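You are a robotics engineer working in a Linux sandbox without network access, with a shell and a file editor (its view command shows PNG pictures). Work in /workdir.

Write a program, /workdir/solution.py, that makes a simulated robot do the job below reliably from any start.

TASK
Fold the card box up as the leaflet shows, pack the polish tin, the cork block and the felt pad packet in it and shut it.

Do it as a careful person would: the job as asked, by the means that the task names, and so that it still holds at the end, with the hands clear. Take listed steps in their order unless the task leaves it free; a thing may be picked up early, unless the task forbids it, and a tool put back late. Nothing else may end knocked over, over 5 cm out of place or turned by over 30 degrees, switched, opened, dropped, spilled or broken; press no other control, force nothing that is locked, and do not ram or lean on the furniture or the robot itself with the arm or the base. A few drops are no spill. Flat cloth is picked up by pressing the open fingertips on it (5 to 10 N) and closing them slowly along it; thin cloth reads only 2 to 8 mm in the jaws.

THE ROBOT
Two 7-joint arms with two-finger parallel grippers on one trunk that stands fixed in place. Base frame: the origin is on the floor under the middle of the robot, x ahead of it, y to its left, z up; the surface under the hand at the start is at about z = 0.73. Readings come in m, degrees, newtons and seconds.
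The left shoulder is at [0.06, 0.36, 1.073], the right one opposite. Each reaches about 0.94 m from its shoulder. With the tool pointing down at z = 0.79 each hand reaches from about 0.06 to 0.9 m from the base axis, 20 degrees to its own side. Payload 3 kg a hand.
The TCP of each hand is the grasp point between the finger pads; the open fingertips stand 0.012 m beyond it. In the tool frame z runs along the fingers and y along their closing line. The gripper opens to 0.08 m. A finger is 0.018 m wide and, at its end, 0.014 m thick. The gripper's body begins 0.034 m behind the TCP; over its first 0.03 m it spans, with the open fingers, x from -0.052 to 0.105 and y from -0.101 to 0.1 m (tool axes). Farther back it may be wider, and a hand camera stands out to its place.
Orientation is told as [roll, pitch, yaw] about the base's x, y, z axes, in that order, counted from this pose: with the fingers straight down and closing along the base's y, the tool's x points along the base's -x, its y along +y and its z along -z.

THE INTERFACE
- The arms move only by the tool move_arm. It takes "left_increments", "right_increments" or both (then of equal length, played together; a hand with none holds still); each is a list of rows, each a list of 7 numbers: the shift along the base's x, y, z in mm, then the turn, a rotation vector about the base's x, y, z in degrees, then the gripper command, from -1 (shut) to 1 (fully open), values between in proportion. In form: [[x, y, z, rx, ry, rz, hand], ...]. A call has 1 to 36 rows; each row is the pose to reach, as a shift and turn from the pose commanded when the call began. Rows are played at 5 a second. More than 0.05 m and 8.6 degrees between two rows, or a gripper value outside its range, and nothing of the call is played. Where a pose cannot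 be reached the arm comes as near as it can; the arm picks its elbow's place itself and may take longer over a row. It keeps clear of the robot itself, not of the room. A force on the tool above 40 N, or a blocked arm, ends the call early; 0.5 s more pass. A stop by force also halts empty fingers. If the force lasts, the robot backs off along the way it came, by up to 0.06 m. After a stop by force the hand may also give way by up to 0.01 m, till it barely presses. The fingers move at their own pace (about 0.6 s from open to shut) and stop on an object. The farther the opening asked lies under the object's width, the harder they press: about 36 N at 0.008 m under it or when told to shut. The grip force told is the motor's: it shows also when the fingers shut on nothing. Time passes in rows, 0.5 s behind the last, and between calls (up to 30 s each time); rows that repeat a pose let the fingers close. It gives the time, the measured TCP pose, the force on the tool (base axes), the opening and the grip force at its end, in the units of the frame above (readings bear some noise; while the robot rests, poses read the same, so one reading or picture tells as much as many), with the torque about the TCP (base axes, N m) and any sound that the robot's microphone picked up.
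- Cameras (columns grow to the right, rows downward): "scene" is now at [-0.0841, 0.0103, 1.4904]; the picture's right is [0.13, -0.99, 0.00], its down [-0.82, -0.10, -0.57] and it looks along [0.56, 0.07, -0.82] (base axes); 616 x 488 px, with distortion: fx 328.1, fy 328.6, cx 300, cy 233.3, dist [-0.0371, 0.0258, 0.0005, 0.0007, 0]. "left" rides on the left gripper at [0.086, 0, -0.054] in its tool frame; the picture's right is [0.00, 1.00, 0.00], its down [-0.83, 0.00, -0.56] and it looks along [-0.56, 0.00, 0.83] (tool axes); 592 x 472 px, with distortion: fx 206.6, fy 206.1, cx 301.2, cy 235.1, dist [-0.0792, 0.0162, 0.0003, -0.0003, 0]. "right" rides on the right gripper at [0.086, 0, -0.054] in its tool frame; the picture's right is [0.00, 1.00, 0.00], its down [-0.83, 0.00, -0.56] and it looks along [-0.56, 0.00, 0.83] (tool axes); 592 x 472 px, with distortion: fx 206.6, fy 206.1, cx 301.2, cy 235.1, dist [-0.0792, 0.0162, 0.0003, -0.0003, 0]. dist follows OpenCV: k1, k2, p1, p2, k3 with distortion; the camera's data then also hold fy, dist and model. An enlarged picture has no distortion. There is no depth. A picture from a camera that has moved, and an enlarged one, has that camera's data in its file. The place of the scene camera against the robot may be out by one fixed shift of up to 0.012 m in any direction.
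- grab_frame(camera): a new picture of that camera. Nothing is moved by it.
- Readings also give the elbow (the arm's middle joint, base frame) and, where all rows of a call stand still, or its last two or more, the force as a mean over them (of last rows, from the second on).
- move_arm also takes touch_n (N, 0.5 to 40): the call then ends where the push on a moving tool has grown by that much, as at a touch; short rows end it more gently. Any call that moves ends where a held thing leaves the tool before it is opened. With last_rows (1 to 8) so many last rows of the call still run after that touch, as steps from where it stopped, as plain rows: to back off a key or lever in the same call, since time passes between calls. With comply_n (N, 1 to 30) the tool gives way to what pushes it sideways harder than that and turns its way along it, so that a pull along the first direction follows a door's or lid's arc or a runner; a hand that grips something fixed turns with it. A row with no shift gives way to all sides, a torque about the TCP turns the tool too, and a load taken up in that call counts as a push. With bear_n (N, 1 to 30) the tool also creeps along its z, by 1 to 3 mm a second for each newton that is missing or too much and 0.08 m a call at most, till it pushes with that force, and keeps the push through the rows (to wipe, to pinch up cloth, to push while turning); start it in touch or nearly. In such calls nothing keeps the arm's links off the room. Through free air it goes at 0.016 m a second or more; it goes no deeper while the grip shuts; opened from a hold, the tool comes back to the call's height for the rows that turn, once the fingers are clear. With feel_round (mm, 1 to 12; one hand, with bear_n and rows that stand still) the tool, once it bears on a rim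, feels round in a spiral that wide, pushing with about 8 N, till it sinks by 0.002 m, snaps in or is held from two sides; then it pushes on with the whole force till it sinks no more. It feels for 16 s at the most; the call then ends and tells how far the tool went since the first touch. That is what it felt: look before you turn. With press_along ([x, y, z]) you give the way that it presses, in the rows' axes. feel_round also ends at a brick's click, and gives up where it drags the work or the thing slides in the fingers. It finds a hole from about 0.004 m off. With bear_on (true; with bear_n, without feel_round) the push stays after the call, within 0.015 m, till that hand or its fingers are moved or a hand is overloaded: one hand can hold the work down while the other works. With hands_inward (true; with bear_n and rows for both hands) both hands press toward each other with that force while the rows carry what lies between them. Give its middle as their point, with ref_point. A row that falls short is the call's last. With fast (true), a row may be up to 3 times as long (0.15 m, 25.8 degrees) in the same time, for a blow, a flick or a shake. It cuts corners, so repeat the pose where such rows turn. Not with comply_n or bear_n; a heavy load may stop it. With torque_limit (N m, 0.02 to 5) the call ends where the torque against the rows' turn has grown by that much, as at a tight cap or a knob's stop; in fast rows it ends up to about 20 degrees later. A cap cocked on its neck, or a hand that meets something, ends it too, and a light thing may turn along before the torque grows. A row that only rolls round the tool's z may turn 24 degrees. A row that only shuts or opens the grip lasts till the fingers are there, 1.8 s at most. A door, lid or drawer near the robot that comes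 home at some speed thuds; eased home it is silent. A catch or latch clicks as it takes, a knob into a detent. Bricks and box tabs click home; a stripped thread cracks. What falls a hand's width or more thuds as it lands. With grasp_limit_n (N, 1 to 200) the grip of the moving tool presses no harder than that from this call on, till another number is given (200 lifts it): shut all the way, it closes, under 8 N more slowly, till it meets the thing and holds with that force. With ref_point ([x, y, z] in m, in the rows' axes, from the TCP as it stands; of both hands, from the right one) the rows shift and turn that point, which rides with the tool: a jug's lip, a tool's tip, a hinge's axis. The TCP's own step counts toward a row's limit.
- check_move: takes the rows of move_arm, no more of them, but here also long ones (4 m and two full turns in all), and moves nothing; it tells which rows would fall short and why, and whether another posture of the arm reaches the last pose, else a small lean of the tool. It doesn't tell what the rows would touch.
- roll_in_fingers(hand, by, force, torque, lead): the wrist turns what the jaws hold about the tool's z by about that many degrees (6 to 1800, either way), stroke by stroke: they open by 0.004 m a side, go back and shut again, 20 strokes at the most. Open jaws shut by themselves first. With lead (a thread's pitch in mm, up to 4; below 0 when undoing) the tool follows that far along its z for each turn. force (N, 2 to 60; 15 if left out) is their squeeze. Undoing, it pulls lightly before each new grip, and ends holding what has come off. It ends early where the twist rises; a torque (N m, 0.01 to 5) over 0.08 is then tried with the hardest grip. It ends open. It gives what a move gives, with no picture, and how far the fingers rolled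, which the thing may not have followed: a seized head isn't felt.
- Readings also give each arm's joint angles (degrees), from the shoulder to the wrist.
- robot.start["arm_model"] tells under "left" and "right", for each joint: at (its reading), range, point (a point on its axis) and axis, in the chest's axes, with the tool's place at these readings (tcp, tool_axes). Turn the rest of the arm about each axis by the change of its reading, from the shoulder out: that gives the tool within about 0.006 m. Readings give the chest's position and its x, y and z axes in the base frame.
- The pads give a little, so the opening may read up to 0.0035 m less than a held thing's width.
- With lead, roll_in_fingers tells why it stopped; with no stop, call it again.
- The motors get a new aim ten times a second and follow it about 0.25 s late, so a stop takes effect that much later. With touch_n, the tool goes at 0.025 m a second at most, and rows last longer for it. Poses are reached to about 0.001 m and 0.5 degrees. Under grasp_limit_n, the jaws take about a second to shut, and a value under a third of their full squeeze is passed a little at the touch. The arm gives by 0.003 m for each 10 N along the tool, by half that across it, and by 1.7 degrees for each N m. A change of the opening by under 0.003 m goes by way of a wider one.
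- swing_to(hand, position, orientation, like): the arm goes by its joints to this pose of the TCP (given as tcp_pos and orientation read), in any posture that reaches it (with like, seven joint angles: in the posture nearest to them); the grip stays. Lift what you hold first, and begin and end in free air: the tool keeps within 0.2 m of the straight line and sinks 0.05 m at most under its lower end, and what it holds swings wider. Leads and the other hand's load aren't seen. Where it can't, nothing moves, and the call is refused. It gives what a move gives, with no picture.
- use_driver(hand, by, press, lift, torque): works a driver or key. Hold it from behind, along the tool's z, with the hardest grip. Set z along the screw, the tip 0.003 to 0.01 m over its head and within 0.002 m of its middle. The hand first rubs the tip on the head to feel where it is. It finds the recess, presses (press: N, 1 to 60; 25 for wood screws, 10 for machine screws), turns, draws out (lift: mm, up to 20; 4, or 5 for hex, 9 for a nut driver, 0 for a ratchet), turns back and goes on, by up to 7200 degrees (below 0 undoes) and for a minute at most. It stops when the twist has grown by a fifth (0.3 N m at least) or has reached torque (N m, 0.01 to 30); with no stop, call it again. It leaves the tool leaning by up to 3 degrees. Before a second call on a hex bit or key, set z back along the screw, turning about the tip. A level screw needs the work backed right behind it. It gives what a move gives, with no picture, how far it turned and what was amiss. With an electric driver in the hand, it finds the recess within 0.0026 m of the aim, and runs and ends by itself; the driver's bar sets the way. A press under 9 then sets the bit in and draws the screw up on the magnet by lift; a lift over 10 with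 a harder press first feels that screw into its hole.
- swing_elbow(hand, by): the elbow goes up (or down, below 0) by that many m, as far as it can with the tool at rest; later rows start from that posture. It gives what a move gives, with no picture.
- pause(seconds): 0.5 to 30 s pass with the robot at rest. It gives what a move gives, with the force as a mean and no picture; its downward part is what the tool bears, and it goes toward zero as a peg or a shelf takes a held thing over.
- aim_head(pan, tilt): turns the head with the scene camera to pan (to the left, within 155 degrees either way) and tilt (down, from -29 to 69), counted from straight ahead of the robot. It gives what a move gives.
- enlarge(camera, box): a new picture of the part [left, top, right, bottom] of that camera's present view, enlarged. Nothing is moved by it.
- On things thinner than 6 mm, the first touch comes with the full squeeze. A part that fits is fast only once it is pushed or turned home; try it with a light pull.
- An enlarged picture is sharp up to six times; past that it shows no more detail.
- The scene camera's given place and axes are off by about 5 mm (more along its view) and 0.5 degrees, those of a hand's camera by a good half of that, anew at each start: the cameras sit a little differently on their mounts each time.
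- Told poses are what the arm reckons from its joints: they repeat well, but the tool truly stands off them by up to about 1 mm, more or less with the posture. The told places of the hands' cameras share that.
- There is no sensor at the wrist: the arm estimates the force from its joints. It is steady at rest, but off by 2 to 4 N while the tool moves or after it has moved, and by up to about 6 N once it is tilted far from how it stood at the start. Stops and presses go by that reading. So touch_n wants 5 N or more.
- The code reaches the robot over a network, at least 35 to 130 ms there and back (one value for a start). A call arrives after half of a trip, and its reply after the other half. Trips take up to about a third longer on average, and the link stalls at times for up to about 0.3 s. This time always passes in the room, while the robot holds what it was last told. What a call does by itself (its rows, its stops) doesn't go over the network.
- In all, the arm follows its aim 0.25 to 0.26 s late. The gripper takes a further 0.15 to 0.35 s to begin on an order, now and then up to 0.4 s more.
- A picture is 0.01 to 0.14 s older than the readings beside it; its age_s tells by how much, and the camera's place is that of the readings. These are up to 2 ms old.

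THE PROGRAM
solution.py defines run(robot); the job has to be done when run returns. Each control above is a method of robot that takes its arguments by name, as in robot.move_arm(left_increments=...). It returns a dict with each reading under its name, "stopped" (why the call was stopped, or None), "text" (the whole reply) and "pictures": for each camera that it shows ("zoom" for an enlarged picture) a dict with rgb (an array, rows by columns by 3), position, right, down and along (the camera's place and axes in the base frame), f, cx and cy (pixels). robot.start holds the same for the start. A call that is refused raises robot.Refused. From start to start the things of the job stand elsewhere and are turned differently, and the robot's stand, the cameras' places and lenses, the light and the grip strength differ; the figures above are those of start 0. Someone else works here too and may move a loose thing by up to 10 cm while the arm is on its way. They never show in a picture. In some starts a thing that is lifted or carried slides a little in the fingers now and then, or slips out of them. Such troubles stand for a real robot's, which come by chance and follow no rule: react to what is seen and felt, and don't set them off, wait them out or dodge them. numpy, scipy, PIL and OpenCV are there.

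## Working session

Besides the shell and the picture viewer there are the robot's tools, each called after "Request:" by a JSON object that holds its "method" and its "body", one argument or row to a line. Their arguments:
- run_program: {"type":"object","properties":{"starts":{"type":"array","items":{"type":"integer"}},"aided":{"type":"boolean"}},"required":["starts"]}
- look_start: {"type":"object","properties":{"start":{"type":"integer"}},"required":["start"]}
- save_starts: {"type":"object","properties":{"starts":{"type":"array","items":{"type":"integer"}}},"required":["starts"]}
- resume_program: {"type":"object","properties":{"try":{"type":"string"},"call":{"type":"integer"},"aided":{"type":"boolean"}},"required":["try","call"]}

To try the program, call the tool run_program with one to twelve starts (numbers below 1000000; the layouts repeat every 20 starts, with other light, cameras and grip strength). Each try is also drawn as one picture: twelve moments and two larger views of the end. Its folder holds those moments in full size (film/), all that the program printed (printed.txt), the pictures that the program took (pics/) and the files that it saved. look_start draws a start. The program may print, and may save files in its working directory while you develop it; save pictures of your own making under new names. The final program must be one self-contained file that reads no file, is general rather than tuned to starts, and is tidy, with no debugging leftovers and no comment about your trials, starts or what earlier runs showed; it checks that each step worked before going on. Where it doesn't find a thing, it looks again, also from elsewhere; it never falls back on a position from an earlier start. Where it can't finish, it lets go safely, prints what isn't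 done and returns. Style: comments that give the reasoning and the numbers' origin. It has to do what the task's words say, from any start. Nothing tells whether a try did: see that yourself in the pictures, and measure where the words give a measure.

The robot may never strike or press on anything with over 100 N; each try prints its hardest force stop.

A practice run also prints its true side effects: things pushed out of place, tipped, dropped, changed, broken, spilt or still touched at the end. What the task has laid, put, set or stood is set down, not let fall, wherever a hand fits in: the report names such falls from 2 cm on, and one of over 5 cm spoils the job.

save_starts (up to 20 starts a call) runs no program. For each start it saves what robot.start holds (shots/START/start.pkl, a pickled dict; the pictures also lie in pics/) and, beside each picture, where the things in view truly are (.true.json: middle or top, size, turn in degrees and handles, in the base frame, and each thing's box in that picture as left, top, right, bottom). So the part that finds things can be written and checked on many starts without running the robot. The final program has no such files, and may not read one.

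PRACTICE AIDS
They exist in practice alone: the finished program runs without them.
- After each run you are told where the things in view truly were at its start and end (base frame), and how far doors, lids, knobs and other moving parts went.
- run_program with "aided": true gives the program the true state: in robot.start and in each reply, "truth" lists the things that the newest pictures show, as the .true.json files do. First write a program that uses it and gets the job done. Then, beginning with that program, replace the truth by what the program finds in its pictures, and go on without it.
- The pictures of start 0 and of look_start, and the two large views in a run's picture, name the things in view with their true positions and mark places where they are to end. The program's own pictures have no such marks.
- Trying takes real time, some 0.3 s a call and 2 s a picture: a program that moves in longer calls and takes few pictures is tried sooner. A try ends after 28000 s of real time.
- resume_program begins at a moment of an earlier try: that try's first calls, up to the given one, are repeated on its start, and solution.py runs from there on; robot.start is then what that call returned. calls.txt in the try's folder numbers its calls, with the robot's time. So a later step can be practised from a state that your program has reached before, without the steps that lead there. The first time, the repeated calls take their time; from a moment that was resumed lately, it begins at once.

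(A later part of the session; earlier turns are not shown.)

```bash
cd /workdir; python3 -c "
import json,pickle
for i in range(20):
    T={}
    for c in ['scene','left','right']:
        for t in json.load(open(f'shots/{i}/pics/000_{c}.true.json'))['things']: T[t['name']]=t
    d=pickle.load(open(f'shots/{i}/start.pkl','rb'))
    print(i,'L',d['left_tcp_pos'],d['left_orientation'],'R',d['right_tcp_pos'],d['right_orientation'],d.get('head pan, tilt'),d['chest position'], 'cam',d['pictures']['scene']['position'],d['pictures']['scene']['f'],d['pictures']['left']['f'],d['pictures']['left']['rgb'].shape)
    for n in ['card box','card box inside','card box lid','polish tin','cork block','felt pad packet','leaflet']:
        t=T.get(n)
        if t: print('    ',n[-10:],t.get('centre',t.get('top')),t.get('size',''),t.get('yaw',''),end=';')
    print()
    oth=[n for n in T if not n.startswith('card box') and n not in ['polish tin','cork block','felt pad packet','leaflet']]
    if oth: print(oth)
"
```

```text
0 L [0.5903, 0.1613, 1.001] [0.0, 0.0, 0.0] R [0.5912, -0.2713, 1.0457] [0.0, 0.0, 0.0] [7.3, 55.3] [0.0001, -0.0001, 1.0729] cam [-0.0841  0.0103  1.4904] 328.1 206.6 (472, 592, 3)
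     card box [0.466, -0.038, 0.731] [0.173, 0.183, 0.003] -1.0;     box inside [0.466, -0.036, 0.733] [0.146, 0.146] -1.0;     rd box lid [0.469, 0.188, 0.731]  ;     polish tin [0.607, -0.302, 0.74] [0.054, 0.054, 0.02] 137.0;     cork block [0.368, -0.333, 0.739] [0.07, 0.044, 0.019] 13.0;     pad packet [0.453, 0.5, 0.74] [0.066, 0.046, 0.02] 62.0;     leaflet [0.818, 0.144, 0.863] [0.42, 0.193, 0.265] -107.0;
1 L [0.4842, 0.3209, 1.0218] [0.0, 0.0, -0.1] R [0.6301, -0.1876, 1.0134] [0.0, 0.0, 0.0] None [-0.0001, 0.0002, 1.0729] cam [0.4365 0.0511 1.7891] 434.6 206.6 (472, 592, 3)
     card box [0.619, 0.207, 0.731] [0.173, 0.183, 0.003] 172.0;     box inside [0.619, 0.205, 0.733] [0.146, 0.146] 172.0;     rd box lid [0.586, -0.017, 0.731]  ;     polish tin [0.764, -0.22, 0.74] [0.054, 0.054, 0.02] 79.0;     cork block [0.659, -0.213, 0.739] [0.07, 0.044, 0.019] 84.0;     pad packet [0.587, 0.492, 0.74] [0.066, 0.046, 0.02] 114.0;
2 L [0.5659, 0.3115, 0.9755] [-0.1, 0.1, 0.0] R [0.5697, -0.2104, 1.0232] [0.0, 0.0, 0.0] None [0.0, 0.0001, 1.073] cam [0.4281 0.1534 1.7836] 453.3 206.6 (472, 592, 3)
     card box [0.624, 0.066, 0.731] [0.173, 0.183, 0.003] 12.0;     box inside [0.624, 0.068, 0.733] [0.146, 0.146] 12.0;     rd box lid [0.579, 0.288, 0.731]  ;     polish tin [0.788, -0.149, 0.74] [0.054, 0.054, 0.02] -154.0;     cork block [0.675, -0.195, 0.739] [0.07, 0.044, 0.019] 176.0;     pad packet [0.622, 0.607, 0.74] [0.066, 0.046, 0.02] 67.0;
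3 L [0.5674, 0.2937, 0.9991] [0.0, 0.0, 0.0] R [0.4992, -0.1534, 1.0265] [0.0, 0.0, 0.0] None [0.0001, 0.0, 1.073] cam [0.4204 0.2007 1.8387] 462.4 206.6 (472, 592, 3)
     card box [0.663, 0.166, 0.731] [0.173, 0.183, 0.003] 136.0;     box inside [0.661, 0.165, 0.733] [0.146, 0.146] 136.0;     rd box lid [0.506, 0.002, 0.731]  ;     polish tin [0.759, -0.364, 0.74] [0.054, 0.054, 0.02] 7.0;     cork block [0.691, -0.082, 0.739] [0.07, 0.044, 0.019] -74.0;     pad packet [0.696, 0.508, 0.74] [0.066, 0.046, 0.02] 81.0;
4 L [0.4792, 0.0769, 1.049] [0.0, 0.0, 0.0] R [0.4708, -0.3592, 0.9867] [0.0, 0.0, 0.0] None [-0.0, 0.0001, 1.0728] cam [-0.5715 -1.3028  1.27  ] 647.5 206.6 (472, 592, 3)
     card box [0.484, -0.104, 0.731] [0.173, 0.183, 0.003] 14.0;     box inside [0.483, -0.103, 0.733] [0.146, 0.146] 14.0;     rd box lid [0.43, 0.115, 0.731]  ;     polish tin [0.305, -0.28, 0.74] [0.054, 0.054, 0.02] 47.0;     cork block [0.416, -0.376, 0.739] [0.07, 0.044, 0.019] -132.0;     pad packet [0.428, 0.382, 0.74] [0.066, 0.046, 0.02] 178.0;
5 L [0.6188, 0.1175, 1.0424] [0.0, 0.0, 0.1] R [0.5842, -0.3328, 1.0342] [0.0, 0.0, 0.0] None [0.0, -0.0002, 1.073] cam [ 0.2423 -0.7015  1.3707] 510.5 206.6 (472, 592, 3)
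     card box [0.418, -0.078, 0.731] [0.173, 0.183, 0.003] 10.0;     box inside [0.417, -0.077, 0.733] [0.146, 0.146] 10.0;     rd box lid [0.378, 0.144, 0.731]  ;     polish tin [0.473, -0.332, 0.74] [0.054, 0.054, 0.02] -46.0;     cork block [0.675, -0.256, 0.739] [0.07, 0.044, 0.019] -119.0;     pad packet [0.55, 0.378, 0.74] [0.066, 0.046, 0.02] 74.0;     leaflet [0.769, 0.06, 0.863] [0.42, 0.193, 0.265] -86.0;
6 L [0.641, 0.2508, 0.9984] [0.0, 0.0, 0.0] R [0.5409, -0.3102, 1.0129] [0.0, 0.0, 0.0] None [0.0, -0.0001, 1.073] cam [ 0.479  -1.0367  1.6743] 615.9 206.6 (472, 592, 3)
     card box [0.549, 0.036, 0.731] [0.173, 0.183, 0.003] -175.0;     box inside [0.549, 0.034, 0.733] [0.146, 0.146] -175.0;     rd box lid [0.569, -0.189, 0.731]  ;     polish tin [0.398, -0.281, 0.74] [0.054, 0.054, 0.02] 103.0;     cork block [0.441, -0.44, 0.739] [0.07, 0.044, 0.019] -145.0;     pad packet [0.419, 0.342, 0.74] [0.066, 0.046, 0.02] -155.0;     leaflet [0.823, 0.077, 0.863] [0.42, 0.193, 0.265] -70.0;
7 L [0.5744, 0.1252, 1.057] [-0.1, 0.1, 0.1] R [0.5683, -0.344, 1.0376] [0.0, 0.0, 0.0] None [-0.0, 0.0001, 1.073] cam [-0.1046  0.2748  1.3982] 486.6 206.6 (472, 592, 3)
     card box [0.607, -0.049, 0.731] [0.173, 0.183, 0.003] 12.0;     box inside [0.607, -0.047, 0.733] [0.146, 0.146] 12.0;     rd box lid [0.561, 0.173, 0.731]  ;     polish tin [0.553, -0.336, 0.74] [0.054, 0.054, 0.02] 38.0;     cork block [0.62, -0.426, 0.739] [0.07, 0.044, 0.019] 32.0;     pad packet [0.653, 0.343, 0.74] [0.066, 0.046, 0.02] -75.0;
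8 L [0.589, 0.2, 0.9952] [0.0, 0.0, 0.0] R [0.5874, -0.3722, 1.0657] [0.0, 0.0, -0.1] None [0.0, -0.0001, 1.0731] cam [ 0.2188 -0.9325  1.0498] 647.5 206.6 (472, 592, 3)
     card box [0.583, -0.083, 0.731] [0.173, 0.183, 0.003] -11.0;     box inside [0.584, -0.081, 0.733] [0.146, 0.146] -11.0;     rd box lid [0.626, 0.139, 0.731]  ;     polish tin [0.458, -0.388, 0.74] [0.054, 0.054, 0.02] -171.0;     cork block [0.392, -0.18, 0.739] [0.07, 0.044, 0.019] 84.0;     pad packet [0.63, 0.411, 0.74] [0.066, 0.046, 0.02] -66.0;     leaflet [0.86, 0.164, 0.863] [0.42, 0.193, 0.265] -73.0;
9 L [0.6251, 0.2151, 1.0263] [0.0, 0.0, 0.1] R [0.528, -0.2059, 1.0118] [0.0, 0.1, -0.1] None [0.0001, 0.0, 1.073] cam [ 0.4476 -0.7061  1.4514] 526.9 206.6 (472, 592, 3)
     card box [0.615, 0.016, 0.731] [0.173, 0.183, 0.003] -3.0;     box inside [0.615, 0.018, 0.733] [0.146, 0.146] -3.0;     rd box lid [0.625, 0.242, 0.731]  ;     polish tin [0.522, -0.345, 0.74] [0.054, 0.054, 0.02] 100.0;     cork block [0.689, -0.266, 0.739] [0.07, 0.044, 0.019] -52.0;     pad packet [0.489, 0.36, 0.74] [0.066, 0.046, 0.02] 45.0;
10 L [0.6488, 0.1952, 0.9967] [0.0, 0.0, 0.0] R [0.5227, -0.3077, 1.0291] [0.0, 0.1, 0.0] None [-0.0002, 0.0001, 1.0731] cam [-0.0713 -1.0679  2.0391] 647.5 206.6 (472, 592, 3)
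     card box [0.698, -0.103, 0.731] [0.173, 0.183, 0.003] 28.0;     box inside [0.697, -0.101, 0.733] [0.146, 0.146] 28.0;     rd box lid [0.59, 0.096, 0.731]  ;     polish tin [0.643, -0.447, 0.74] [0.054, 0.054, 0.02] -117.0;     cork block [0.519, -0.258, 0.739] [0.07, 0.044, 0.019] 85.0;     pad packet [0.642, 0.358, 0.74] [0.066, 0.046, 0.02] -94.0;
11 L [0.5261, 0.1041, 1.0488] [0.0, 0.0, 0.0] R [0.4903, -0.3745, 1.0627] [0.0, -0.1, 0.0] None [0.0001, -0.0, 1.0729] cam [ 0.4225 -0.8272  1.4641] 590.3 206.6 (472, 592, 3)
     card box [0.567, -0.139, 0.731] [0.173, 0.183, 0.003] -10.0;     box inside [0.568, -0.138, 0.733] [0.146, 0.146] -10.0;     rd box lid [0.606, 0.083, 0.731]  ;     polish tin [0.474, -0.445, 0.74] [0.054, 0.054, 0.02] -56.0;     cork block [0.409, -0.342, 0.739] [0.07, 0.044, 0.019] 37.0;     pad packet [0.51, 0.328, 0.74] [0.066, 0.046, 0.02] 123.0;
12 L [0.4898, 0.238, 1.0135] [0.0, -0.1, 0.0] R [0.533, -0.2598, 0.9998] [0.0, 0.0, 0.0] None [0.0002, -0.0001, 1.0733] cam [ 0.4548 -0.7201  1.3643] 594.0 206.6 (472, 592, 3)
     card box [0.444, 0.016, 0.731] [0.173, 0.183, 0.003] -28.0;     box inside [0.445, 0.018, 0.733] [0.146, 0.146] -28.0;     rd box lid [0.551, 0.215, 0.731]  ;     polish tin [0.578, -0.31, 0.74] [0.054, 0.054, 0.02] -164.0;     cork block [0.362, -0.335, 0.739] [0.07, 0.044, 0.019] -143.0;     pad packet [0.538, 0.483, 0.74] [0.066, 0.046, 0.02] -113.0;
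13 L [0.5422, 0.3667, 1.0609] [0.0, 0.0, 0.0] R [0.4793, -0.0772, 1.0603] [0.0, 0.0, -0.2] None [0.0002, 0.0, 1.073] cam [ 0.0149 -0.7337  1.6593] 647.5 206.6 (472, 592, 3)
     card box [0.551, 0.177, 0.731] [0.173, 0.183, 0.003] -46.0;     box inside [0.553, 0.178, 0.733] [0.146, 0.146] -46.0;     rd box lid [0.713, 0.335, 0.731]  ;     polish tin [0.5, -0.187, 0.74] [0.054, 0.054, 0.02] -35.0;     cork block [0.62, -0.238, 0.739] [0.07, 0.044, 0.019] -67.0;     pad packet [0.574, 0.555, 0.74] [0.066, 0.046, 0.02] -102.0;
14 L [0.5757, 0.0431, 1.0509] [0.0, 0.0, 0.0] R [0.5597, -0.4062, 0.9659] [0.0, 0.0, 0.0] None [0.0001, 0.0002, 1.073] cam [ 0.2146 -0.9429  1.7885] 647.5 206.6 (472, 592, 3)
     card box [0.585, -0.096, 0.731] [0.173, 0.183, 0.003] 18.0;     box inside [0.585, -0.095, 0.733] [0.146, 0.146] 18.0;     rd box lid [0.516, 0.119, 0.731]  ;     polish tin [0.547, -0.355, 0.74] [0.054, 0.054, 0.02] 42.0;     cork block [0.601, -0.5, 0.739] [0.07, 0.044, 0.019] 160.0;     pad packet [0.622, 0.309, 0.74] [0.066, 0.046, 0.02] 10.0;
15 L [0.5243, 0.2197, 0.987] [0.0, 0.0, 0.0] R [0.5129, -0.2048, 0.9819] [0.0, 0.0, 0.0] None [-0.0, -0.0, 1.0729] cam [ 0.2102 -0.6545  1.3698] 579.6 206.6 (472, 592, 3)
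     card box [0.655, -0.027, 0.731] [0.173, 0.183, 0.003] -2.0;     box inside [0.655, -0.025, 0.733] [0.146, 0.146] -2.0;     rd box lid [0.662, 0.199, 0.731]  ;     polish tin [0.492, -0.199, 0.74] [0.054, 0.054, 0.02] 37.0;     cork block [0.659, -0.299, 0.739] [0.07, 0.044, 0.019] -94.0;     pad packet [0.797, 0.466, 0.74] [0.066, 0.046, 0.02] -39.0;
16 L [0.4072, 0.0501, 1.0643] [0.0, 0.0, 0.1] R [0.5375, -0.3586, 1.0492] [0.0, 0.1, -0.1] None [-0.0, 0.0002, 1.0729] cam [ 0.45   -1.3428  1.9809] 647.5 206.6 (472, 592, 3)
     card box [0.634, -0.103, 0.731] [0.173, 0.183, 0.003] 35.0;     box inside [0.633, -0.102, 0.733] [0.146, 0.146] 35.0;     rd box lid [0.504, 0.082, 0.731]  ;     polish tin [0.512, -0.365, 0.74] [0.054, 0.054, 0.02] 27.0;     cork block [0.742, -0.363, 0.739] [0.07, 0.044, 0.019] -115.0;     pad packet [0.676, 0.331, 0.74] [0.066, 0.046, 0.02] 121.0;
17 L [0.5307, 0.1017, 0.9863] [0.0, 0.0, 0.0] R [0.5599, -0.343, 0.9673] [0.0, -0.1, 0.1] None [-0.0, -0.0004, 1.073] cam [0.2274 0.0043 1.8074] 440.3 206.6 (472, 592, 3)
     card box [0.53, -0.098, 0.731] [0.173, 0.183, 0.003] 20.0;     box inside [0.53, -0.096, 0.733] [0.146, 0.146] 20.0;     rd box lid [0.453, 0.115, 0.731]  ;     polish tin [0.411, -0.44, 0.74] [0.054, 0.054, 0.02] -147.0;     cork block [0.584, -0.385, 0.739] [0.07, 0.044, 0.019] 122.0;     pad packet [0.566, 0.355, 0.74] [0.066, 0.046, 0.02] 58.0;
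18 L [0.6128, 0.1892, 1.0352] [0.0, 0.0, 0.0] R [0.5951, -0.3648, 1.0426] [0.0, 0.0, 0.0] None [-0.0, -0.0, 1.0731] cam [ 0.194  -0.6732  1.4156] 519.5 206.6 (472, 592, 3)
     card box [0.617, -0.029, 0.731] [0.173, 0.183, 0.003] 1.0;     box inside [0.617, -0.027, 0.733] [0.146, 0.146] 1.0;     rd box lid [0.612, 0.198, 0.731]  ;     polish tin [0.541, -0.353, 0.74] [0.054, 0.054, 0.02] 129.0;     cork block [0.659, -0.32, 0.739] [0.07, 0.044, 0.019] 30.0;     pad packet [0.55, 0.424, 0.74] [0.066, 0.046, 0.02] 58.0;     leaflet [0.875, 0.05, 0.863] [0.42, 0.193, 0.265] -80.0;
19 L [0.4707, 0.259, 1.0275] [0.1, 0.0, 0.0] R [0.5465, -0.2471, 0.9829] [0.0, 0.0, 0.0] None [-0.0002, -0.0002, 1.073] cam [ 0.2194 -0.0565  1.7421] 391.6 206.6 (472, 592, 3)
     card box [0.491, 0.088, 0.731] [0.173, 0.183, 0.003] 11.0;     box inside [0.49, 0.09, 0.733] [0.146, 0.146] 11.0;     rd box lid [0.446, 0.31, 0.731]  ;     polish tin [0.547, -0.174, 0.74] [0.054, 0.054, 0.02] -131.0;     cork block [0.423, -0.269, 0.739] [0.07, 0.044, 0.019] 8.0;     pad packet [0.666, 0.395, 0.74] [0.066, 0.046, 0.02] -17.0;
```

```bash
cd /workdir; cat > solution.py <<'EOF'
import numpy as np, cv2, pickle
def run(robot):
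    def z(name, box):
        r = robot.enlarge(camera="scene", box=box)
        p = r["pictures"]["zoom"]
        cv2.imwrite(name+".png", p["rgb"][..., ::-1])
        pickle.dump(p, open(name+".pkl","wb"))
        print(name, p["rgb"].shape, p["f"], r["text"][:200])
    print(robot.start.get("truth"))
    z("all", [225,0,445,145])
    k=0
    for y in (15,50,88):
        for x in (230,330):
            z("lf%d"%k, [x,y,x+105,y+55]); k+=1
    robot.move_arm(left_increments=[[0,40*i,10*i,0,0,0,1] for i in range(1,6)], right_increments=[[0,-40*i,10*i,0,0,0,1] for i in range(1,6)])
    z("blank", [150,140,400,310])
    z("blank1", [150,140,280,280])
    z("blank2", [270,160,400,300])
EOF
```

```text
(no output)
```

Request:
{"method": "run_program", "body": {
  "starts": [1],
  "aided": true
}}

```text
start 1: the program ran to its end; ended at 3 s after 11 calls; force stops 0; side effects: none; picture: runs/002_start1/film.png
truly, at the start (base frame, m): card box middle [0.619, 0.207, 0.731], turned 172.0 degrees; polish tin middle [0.764, -0.22, 0.74], turned 79.0 degrees; card box inside top [0.619, 0.205, 0.733], turned 172.0 degrees; cork block middle [0.659, -0.213, 0.739], turned 84.0 degrees; felt pad packet middle [0.587, 0.492, 0.74], turned 114.0 degrees; card box right front ear middle [0.527, 0.339, 0.731], turned to -0.0 degrees (shut 90.0, open 0.0); card box lid flap middle [0.571, -0.122, 0.731], turned to 0.0 degrees (shut 90.0, open 0.0); card box right side middle [0.51, 0.223, 0.731], turned to 0.0 degrees (shut 90.0, open 0.0); card box left lid wing middle [0.685, -0.035, 0.731], turned to 0.0 degrees (shut 90.0, open 0.0); card box front wall middle [0.636, 0.322, 0.731], turned to -0.0 degrees (shut 90.0, open 0.0); card box wall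 top middle [0.64, 0.349, 0.731], turned to -0.0 degrees (shut 90.0, open 0.0); card box lid middle [0.586, -0.017, 0.731], turned to 0.0 degrees (shut 90.0, open 0.0); card box inner wall middle [0.644, 0.375, 0.731], turned to 0.0 degrees (shut 90.0, open 0.0); card box right back ear middle [0.493, 0.109, 0.731], turned to 0.0 degrees (shut 90.0, open 0.0); card box right lid wing middle [0.486, -0.005, 0.731], turned to 0.0 degrees (shut 90.0, open 0.0); card box back wall middle [0.602, 0.093, 0.731], turned to -0.0 degrees (shut 90.0, open 0.0)
truly, at the end (base frame, m): card box middle [0.619, 0.207, 0.731], turned 172.0 degrees; polish tin middle [0.764, -0.22, 0.74], turned 79.0 degrees; card box inside top [0.619, 0.205, 0.733], turned 172.0 degrees; cork block middle [0.659, -0.213, 0.739], turned 84.0 degrees; felt pad packet middle [0.587, 0.492, 0.74], turned 114.0 degrees; card box right front ear middle [0.527, 0.339, 0.731], turned to -0.0 degrees (shut 90.0, open 0.0); card box inner wall middle [0.644, 0.375, 0.731], turned to 0.0 degrees (shut 90.0, open 0.0); card box wall top middle [0.64, 0.349, 0.731], turned to -0.0 degrees (shut 90.0, open 0.0); card box front wall middle [0.636, 0.322, 0.731], turned to -0.0 degrees (shut 90.0, open 0.0); card box lid flap middle [0.571, -0.122, 0.731], turned to 0.0 degrees (shut 90.0, open 0.0)
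truly, parts that move: card box right front ear turns from 90 (shut) to 0 (open) degrees: -0 at the start, -0 to -0 on the way, -0 at the end; card box lid flap turns from 90 (shut) to 0 (open) degrees: 0 at the start, 0 to 0 on the way, 0 at the end; card box right side turns from 90 (shut) to 0 (open) degrees: 0 at the start, 0 to 0 on the way, 0 at the end; card box left lid wing turns from 90 (shut) to 0 (open) degrees: 0 at the start, 0 to 0 on the way, 0 at the end; card box front wall turns from 90 (shut) to 0 (open) degrees: -0 at the start, -0 to -0 on the way, -0 at the end; card box wall top turns from 90 (shut) to 0 (open) degrees: -0 at the start, -0 to -0 on the way, -0 at the end; card box lid turns from 90 (shut) to 0 (open) degrees: 0 at the start, 0 to 0 on the way, 0 at the end; card box inner wall turns from 90 (shut) to 0 (open) degrees: 0 at the start, 0 to 0 on the way, 0 at the end
': 'card box right side', 'centre': [0.51, 0.223, 0.731], 'moves': 'turns', 'axis': [0.14, 0.99, 0.0], 'pivot': [0.533, 0.22, 0.731], 'now': 0.0, 'shut_open': [90.0, 0.0]}, {'name': 'card box left lid wing', 'centre': [0.685, -0.035, 0.731], 'handles': [[0.697, -0.047, 0.731]], 'moves': 'turns', 'axis': [-0.14, -0.99, 0.0], 'pivot': [0.667, -0.029, 0.731], 'now': 0.0, 'shut_open': [90.0, 0.0]}, {'name': 'card box front wall', 'centre': [0.636, 0.322, 0.731], 'moves': 'turns', 'axis': [0.99, -0.14, 0.0], 'pivot': [0.632, 0.298, 0.731], 'now': -0.0, 'shut_open': [90.0, 0.0]}, {'name': 'card box wall top', 'centre': [0.64, 0.349, 0.731], 'moves': 'turns', 'axis': [0.99, -0.14, 0.0], 'pivot': [0.639, 0.345, 0.731], 'now': -0.0, 'shut_open': [90.0, 0.0]}, {'name': 'card box lid', 'centre': [0.586, -0.017, 0.731], 'moves': 'turns', 'axis': [-0.99, 0.14, 0.0], 'pivot': [0.599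, 0.069, 0.731], 'now': 0.0, 'shut_open': [90.0, 0.0]}, {'name': 'card box inner wall', 'centre': [0.644, 0.375, 0.731], 'handles': [[0.646, 0.391, 0.731]], 'moves': 'turns', 'axis': [0.99, -0.14, 0.0], 'pivot': [0.64, 0.352, 0.731], 'now': 0.0, 'shut_open': [90.0, 0.0]}, {'name': 'card box right back ear', 'centre': [0.493, 0.109, 0.731], 'handles': [[0.494, 0.088, 0.731]], 'moves': 'turns', 'axis': [-0.99, 0.14, 0.0], 'pivot': [0.496, 0.136, 0.731], 'now': 0.0, 'shut_open': [90.0, 0.0]}, {'name': 'card box right lid wing', 'centre': [0.486, -0.005, 0.731], 'handles': [[0.471, -0.014, 0.731]], 'moves': 'turns', 'axis': [0.14, 0.99, 0.0], 'pivot': [0.505, -0.005, 0.731], 'now': 0.0, 'shut_open': [90.0, 0.0]}, {'name': 'card box back wall', 'centre': [0.602, 0.093, 0.731], 'moves': 'turns', 'axis': [-0.99, 0.14, 0.0], 'pivot': [0.606, 0.116, 0.731], 'now': -0.0, 'shut_open': [90.0, 0.0]}]
all (488, 616, 3) 1203.9 2.77 times; it has an f, cx and cy of its own
lf0 (488, 616, 3) 2525.9 5.81 times; it has an f, cx and cy of its own
lf1 (488, 616, 3) 2521.9 5.80 times; it has an f, cx and cy of its own
lf2 (488, 616, 3) 2532.1 5.83 times; it has an f, cx and cy of its own
lf3 (488, 616, 3) 2525.9 5.81 times; it has an f, cx and cy of its own
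lf4 (488, 616, 3) 2536.2 5.84 times; it has an f, cx and cy of its own
lf5 (488, 616, 3) 2530.0 5.82 times; it has an f, cx and cy of its own
blank (488, 616, 3) 1065.4 2.45 times; it has an f, cx and cy of its own
blank1 (488, 616, 3) 1507.4 3.47 times; it has an f, cx and cy of its own
blank2 (488, 616, 3) 1511.9 3.48 times; it has an f, cx and cy of its own
```

```bash
cd /workdir; ls -R runs | head -80; cd runs/002_start1; python3 -c "
import cv2, numpy as np,glob
d=glob.glob('**/lf0.png',recursive=True)[0][:-7]
ims=[cv2.imread(f'{d}lf{i}.png') for i in range(6)]
cv2.imwrite('../../tmp/lf.png',np.vstack([np.hstack(ims[0:2]),np.hstack(ims[2:4]),np.hstack(ims[4:6])]))
ims=[cv2.imread(f'{d}{i}.png') for i in ['all','blank','blank1','blank2']]
cv2.imwrite('../../tmp/bl.png',np.vstack([np.hstack(ims[0:2]),np.hstack(ims[2:4])]))
"
```

```text
runs:
002_start1

runs/002_start1:
all.pkl
all.png
blank.pkl
blank.png
blank1.pkl
blank1.png
blank2.pkl
blank2.png
calls.txt
film
film.png
lf0.pkl
lf0.png
lf1.pkl
lf1.png
lf2.pkl
lf2.png
lf3.pkl
lf3.png
lf4.pkl
lf4.png
lf5.pkl
lf5.png
pics
printed.txt
solution.py

runs/002_start1/film:
00_0s.png
01_0s.png
02_0s.png
03_0s.png
04_0s.png
05_0s.png
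06_3s.png
07_3s.png
08_3s.png
09_3s.png
10_3s.png
11_3s.png

runs/002_start1/pics:
000_left.json
000_left.png
000_right.json
000_right.png
000_scene.json
000_scene.png
001_zoom.json
001_zoom.png
002_zoom.json
002_zoom.png
003_zoom.json
003_zoom.png
004_zoom.json
004_zoom.png
005_zoom.json
005_zoom.png
006_zoom.json
006_zoom.png
007_zoom.json
007_zoom.png
009_zoom.json
009_zoom.png
010_zoom.json
010_zoom.png
011_zoom.json
011_zoom.png
```

View /workdir/tmp/lf.png

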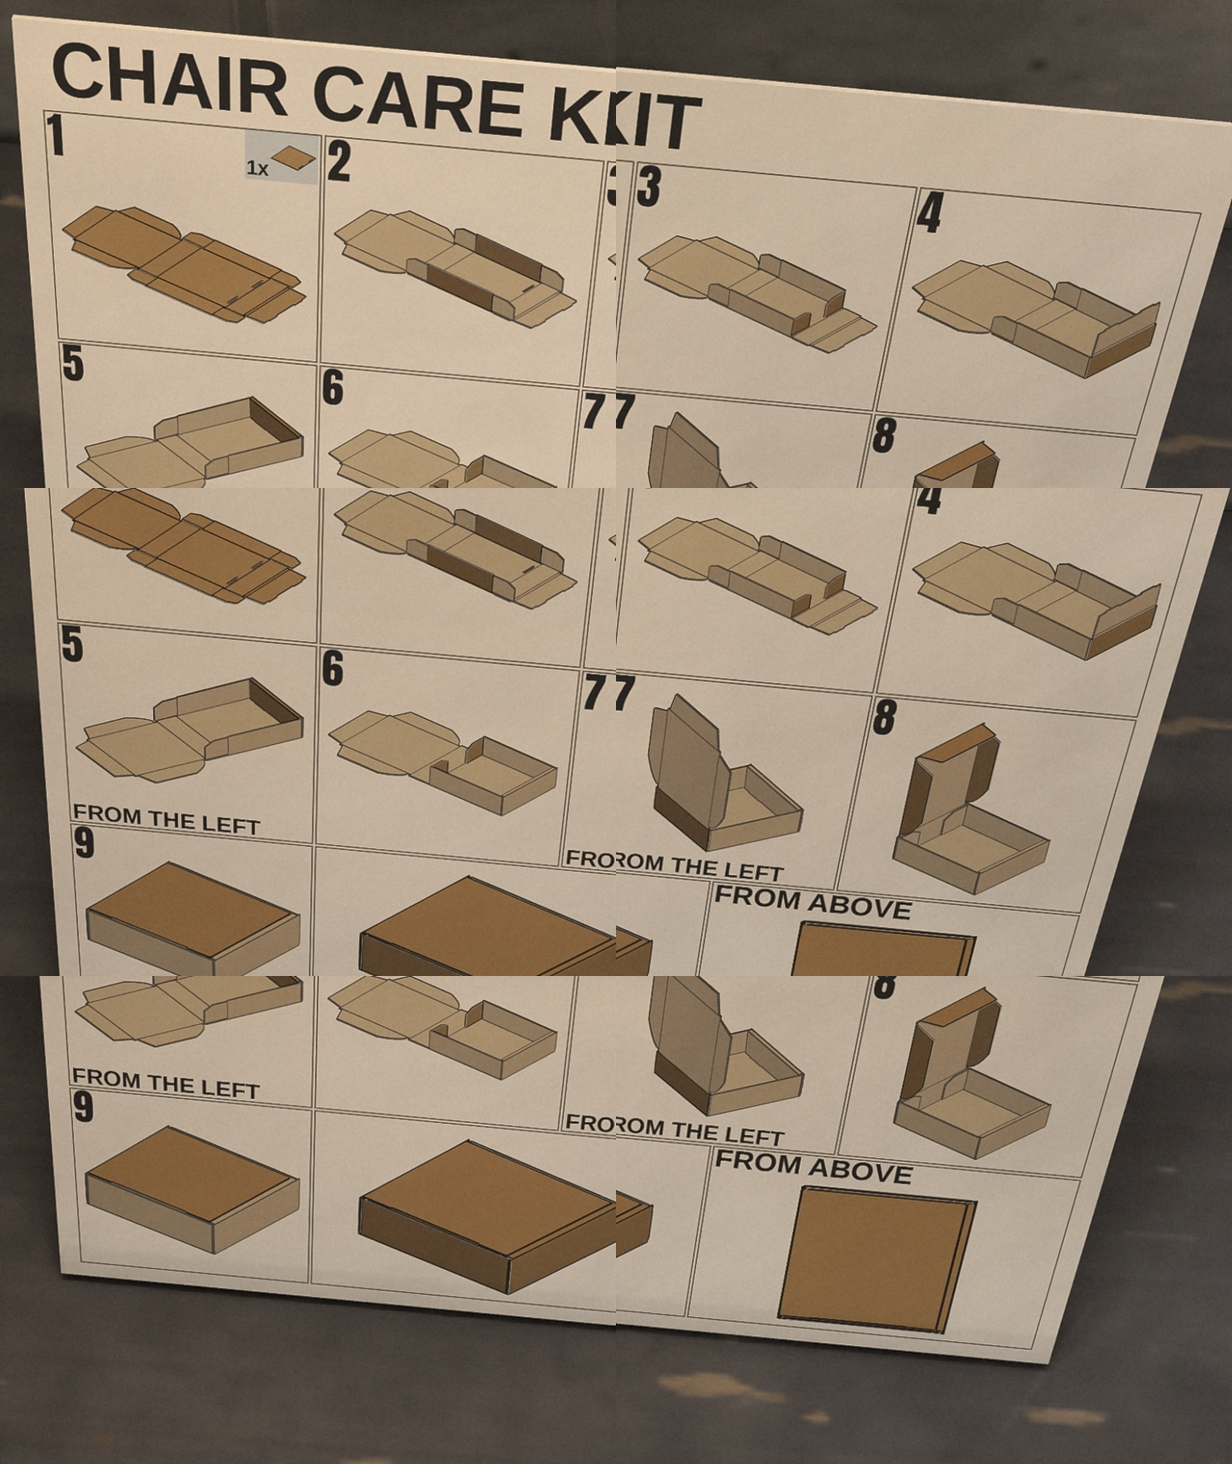

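View /workdir/tmp/bl.png

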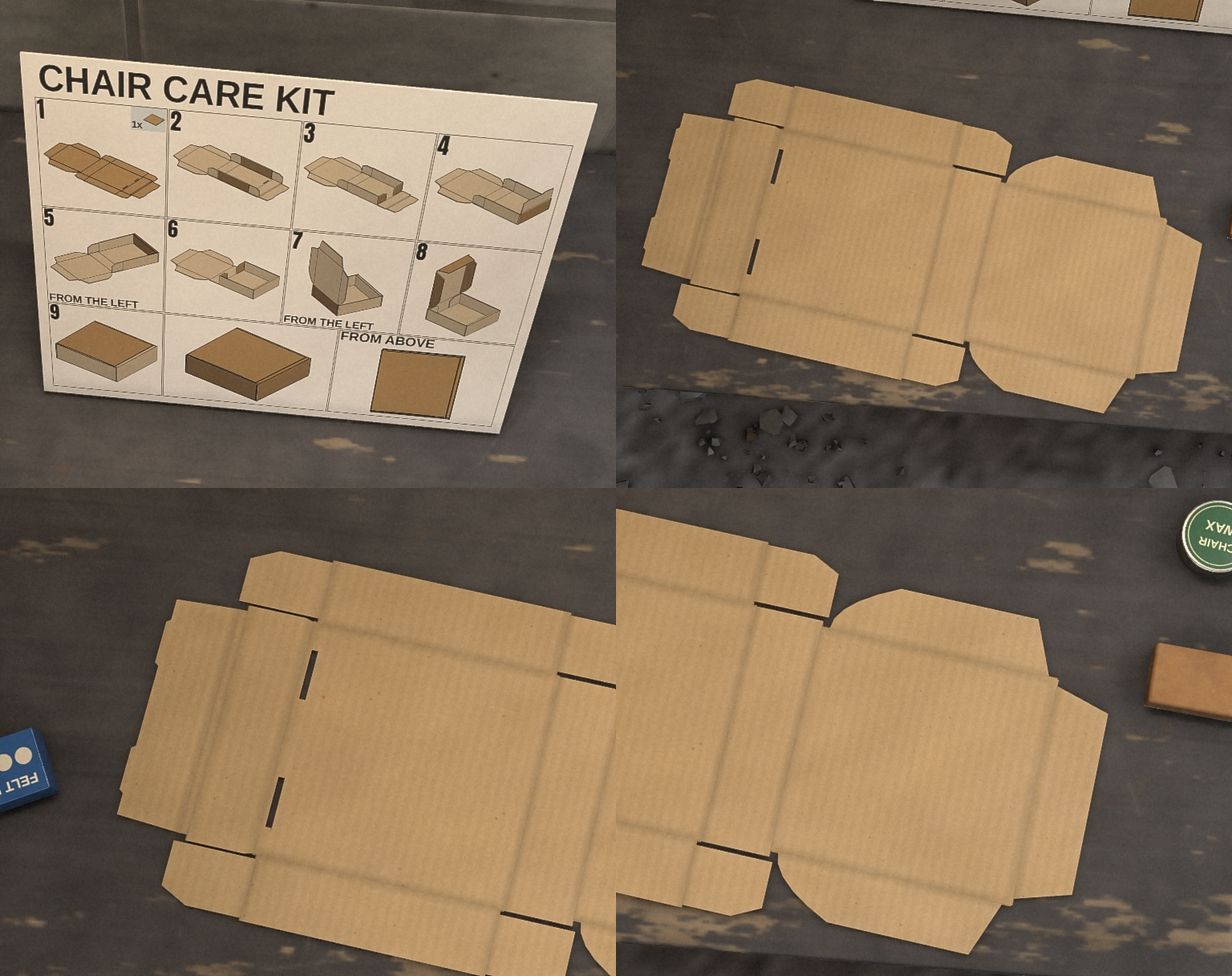

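```bash
cd /workdir; pip list 2>/dev/null | head -50; which gcc g++ cc; cat > tmp/geo.py <<'EOF'
import json,pickle,numpy as np,collections
acc=collections.defaultdict(list)
for i in range(20):
    T={}
    for c in ['scene','left','right']:
        for t in json.load(open(f'shots/{i}/pics/000_{c}.true.json'))['things']: T[t['name']]=t
    c=np.array(T['card box']['centre'][:2]); 
    far=T.get('card box lid flap',T['card box lid'])
    v=np.array(far['centre'][:2])-c; v/=np.linalg.norm(v); u=np.array([v[1],-v[0]])
    for n,t in T.items():
        if 'pivot' in t:
            f=lambda p:[(np.array(p[:2])-c)@u,(np.array(p[:2])-c)@v]
            acc[n].append(f(t['pivot'])+f(t['centre'])+(f(t['handles'][0]) if 'handles' in t else [0,0]))
for n in sorted(acc): print(n,len(acc[n]),np.round(np.mean(acc[n],0)*1000,1))
EOF
python3 tmp/geo.py
cat > tmp/rect.py <<'EOF'
import pickle,numpy as np,cv2
c=np.array([0.619,0.207,0.733]); v=np.array([0.571-0.619,-0.122-0.207,0]); v/=np.linalg.norm(v); u=np.array([v[1],-v[0],0])
S=3
vv,uu=np.meshgrid(np.arange(-210,370,1/S),np.arange(-150,150,1/S))
P=c+uu[...,None]*u/1000+vv[...,None]*v/1000
out=np.zeros(P.shape,np.uint8)
for n in ['blank','blank1','blank2']:
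    p=pickle.load(open(f'runs/002_start1/{n}.pkl','rb'))
    d=P-p['position']; z=d@p['along']
    x=(d@p['right']/z*p['f']+p['cx']).astype('f4'); y=(d@p['down']/z*p['f']+p['cy']).astype('f4')
    im=cv2.remap(p['rgb'],x,y,cv2.INTER_CUBIC)
    m=(x>2)&(x<613)&(y>2)&(y<485)
    out[m]=im[m]
cv2.imwrite('tmp/rect_raw.png',out[...,::-1])
for k in range(-200,370,20):
    cv2.line(out,((k+210)*S,0),((k+210)*S,12),(255,255,255),1); cv2.putText(out,str(k),((k+210)*S-10,25),0,0.4,(255,255,255))
for k in range(-140,150,20):
    cv2.line(out,(0,(k+150)*S),(12,(k+150)*S),(255,255,255),1); cv2.putText(out,str(k),(12,(k+150)*S+4),0,0.4,(255,255,255))
cv2.imwrite('tmp/rect.png',out[...,::-1])
EOF
python3 tmp/rect.py
```

```text
card box back wall 19 [1.000e-01 9.170e+01 1.000e-01 1.158e+02 0.000e+00 0.000e+00]
card box front wall 17 [ 1.000e-01 -9.170e+01  2.000e-01 -1.158e+02  0.000e+00  0.000e+00]
card box inner wall 19 [   0.2 -146.5    0.3 -170.1    0.2 -185.7]
card box left back ear 14 [-111.1   88.2 -110.4  115.1 -100.8  135.8]
card box left front ear 14 [-111.   -88.4 -110.3 -117.5 -100.7 -140.4]
card box left lid wing 19 [ -82.1  226.3 -100.7  229.4 -114.1  240.2]
card box left side 6 [ -86.3   -0.2 -110.8   -0.2    0.     0. ]
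card box lid 20 [-1.000e-01  1.395e+02 -1.000e-01  2.262e+02  0.000e+00  0.000e+00]
card box lid flap 16 [-1.000e-01  3.125e+02  0.000e+00  3.323e+02 -0.000e+00  3.445e+02]
card box right back ear 15 [111.3  88.4 110.4 115.3 106.1 135.7]
card box right front ear 11 [ 111.5  -88.1  110.7 -117.5  106.6 -140.2]
card box right lid wing 18 [ 82.  226.2 100.8 229.5 114.  240.2]
card box right side 8 [ 8.660e+01 -0.000e+00  1.107e+02  1.000e-01  0.000e+00  0.000e+00]
card box wall top 19 [ 1.000e-01 -1.397e+02  3.000e-01 -1.432e+02  0.000e+00  0.000e+00]which: no gcc in (/usr/local/sbin:/usr/local/bin:/usr/sbin:/usr/bin:/sbin:/bin)
which: no g++ in (/usr/local/sbin:/usr/local/bin:/usr/sbin:/usr/bin:/sbin:/bin)
which: no cc in (/usr/local/sbin:/usr/local/bin:/usr/sbin:/usr/bin:/sbin:/bin)
```

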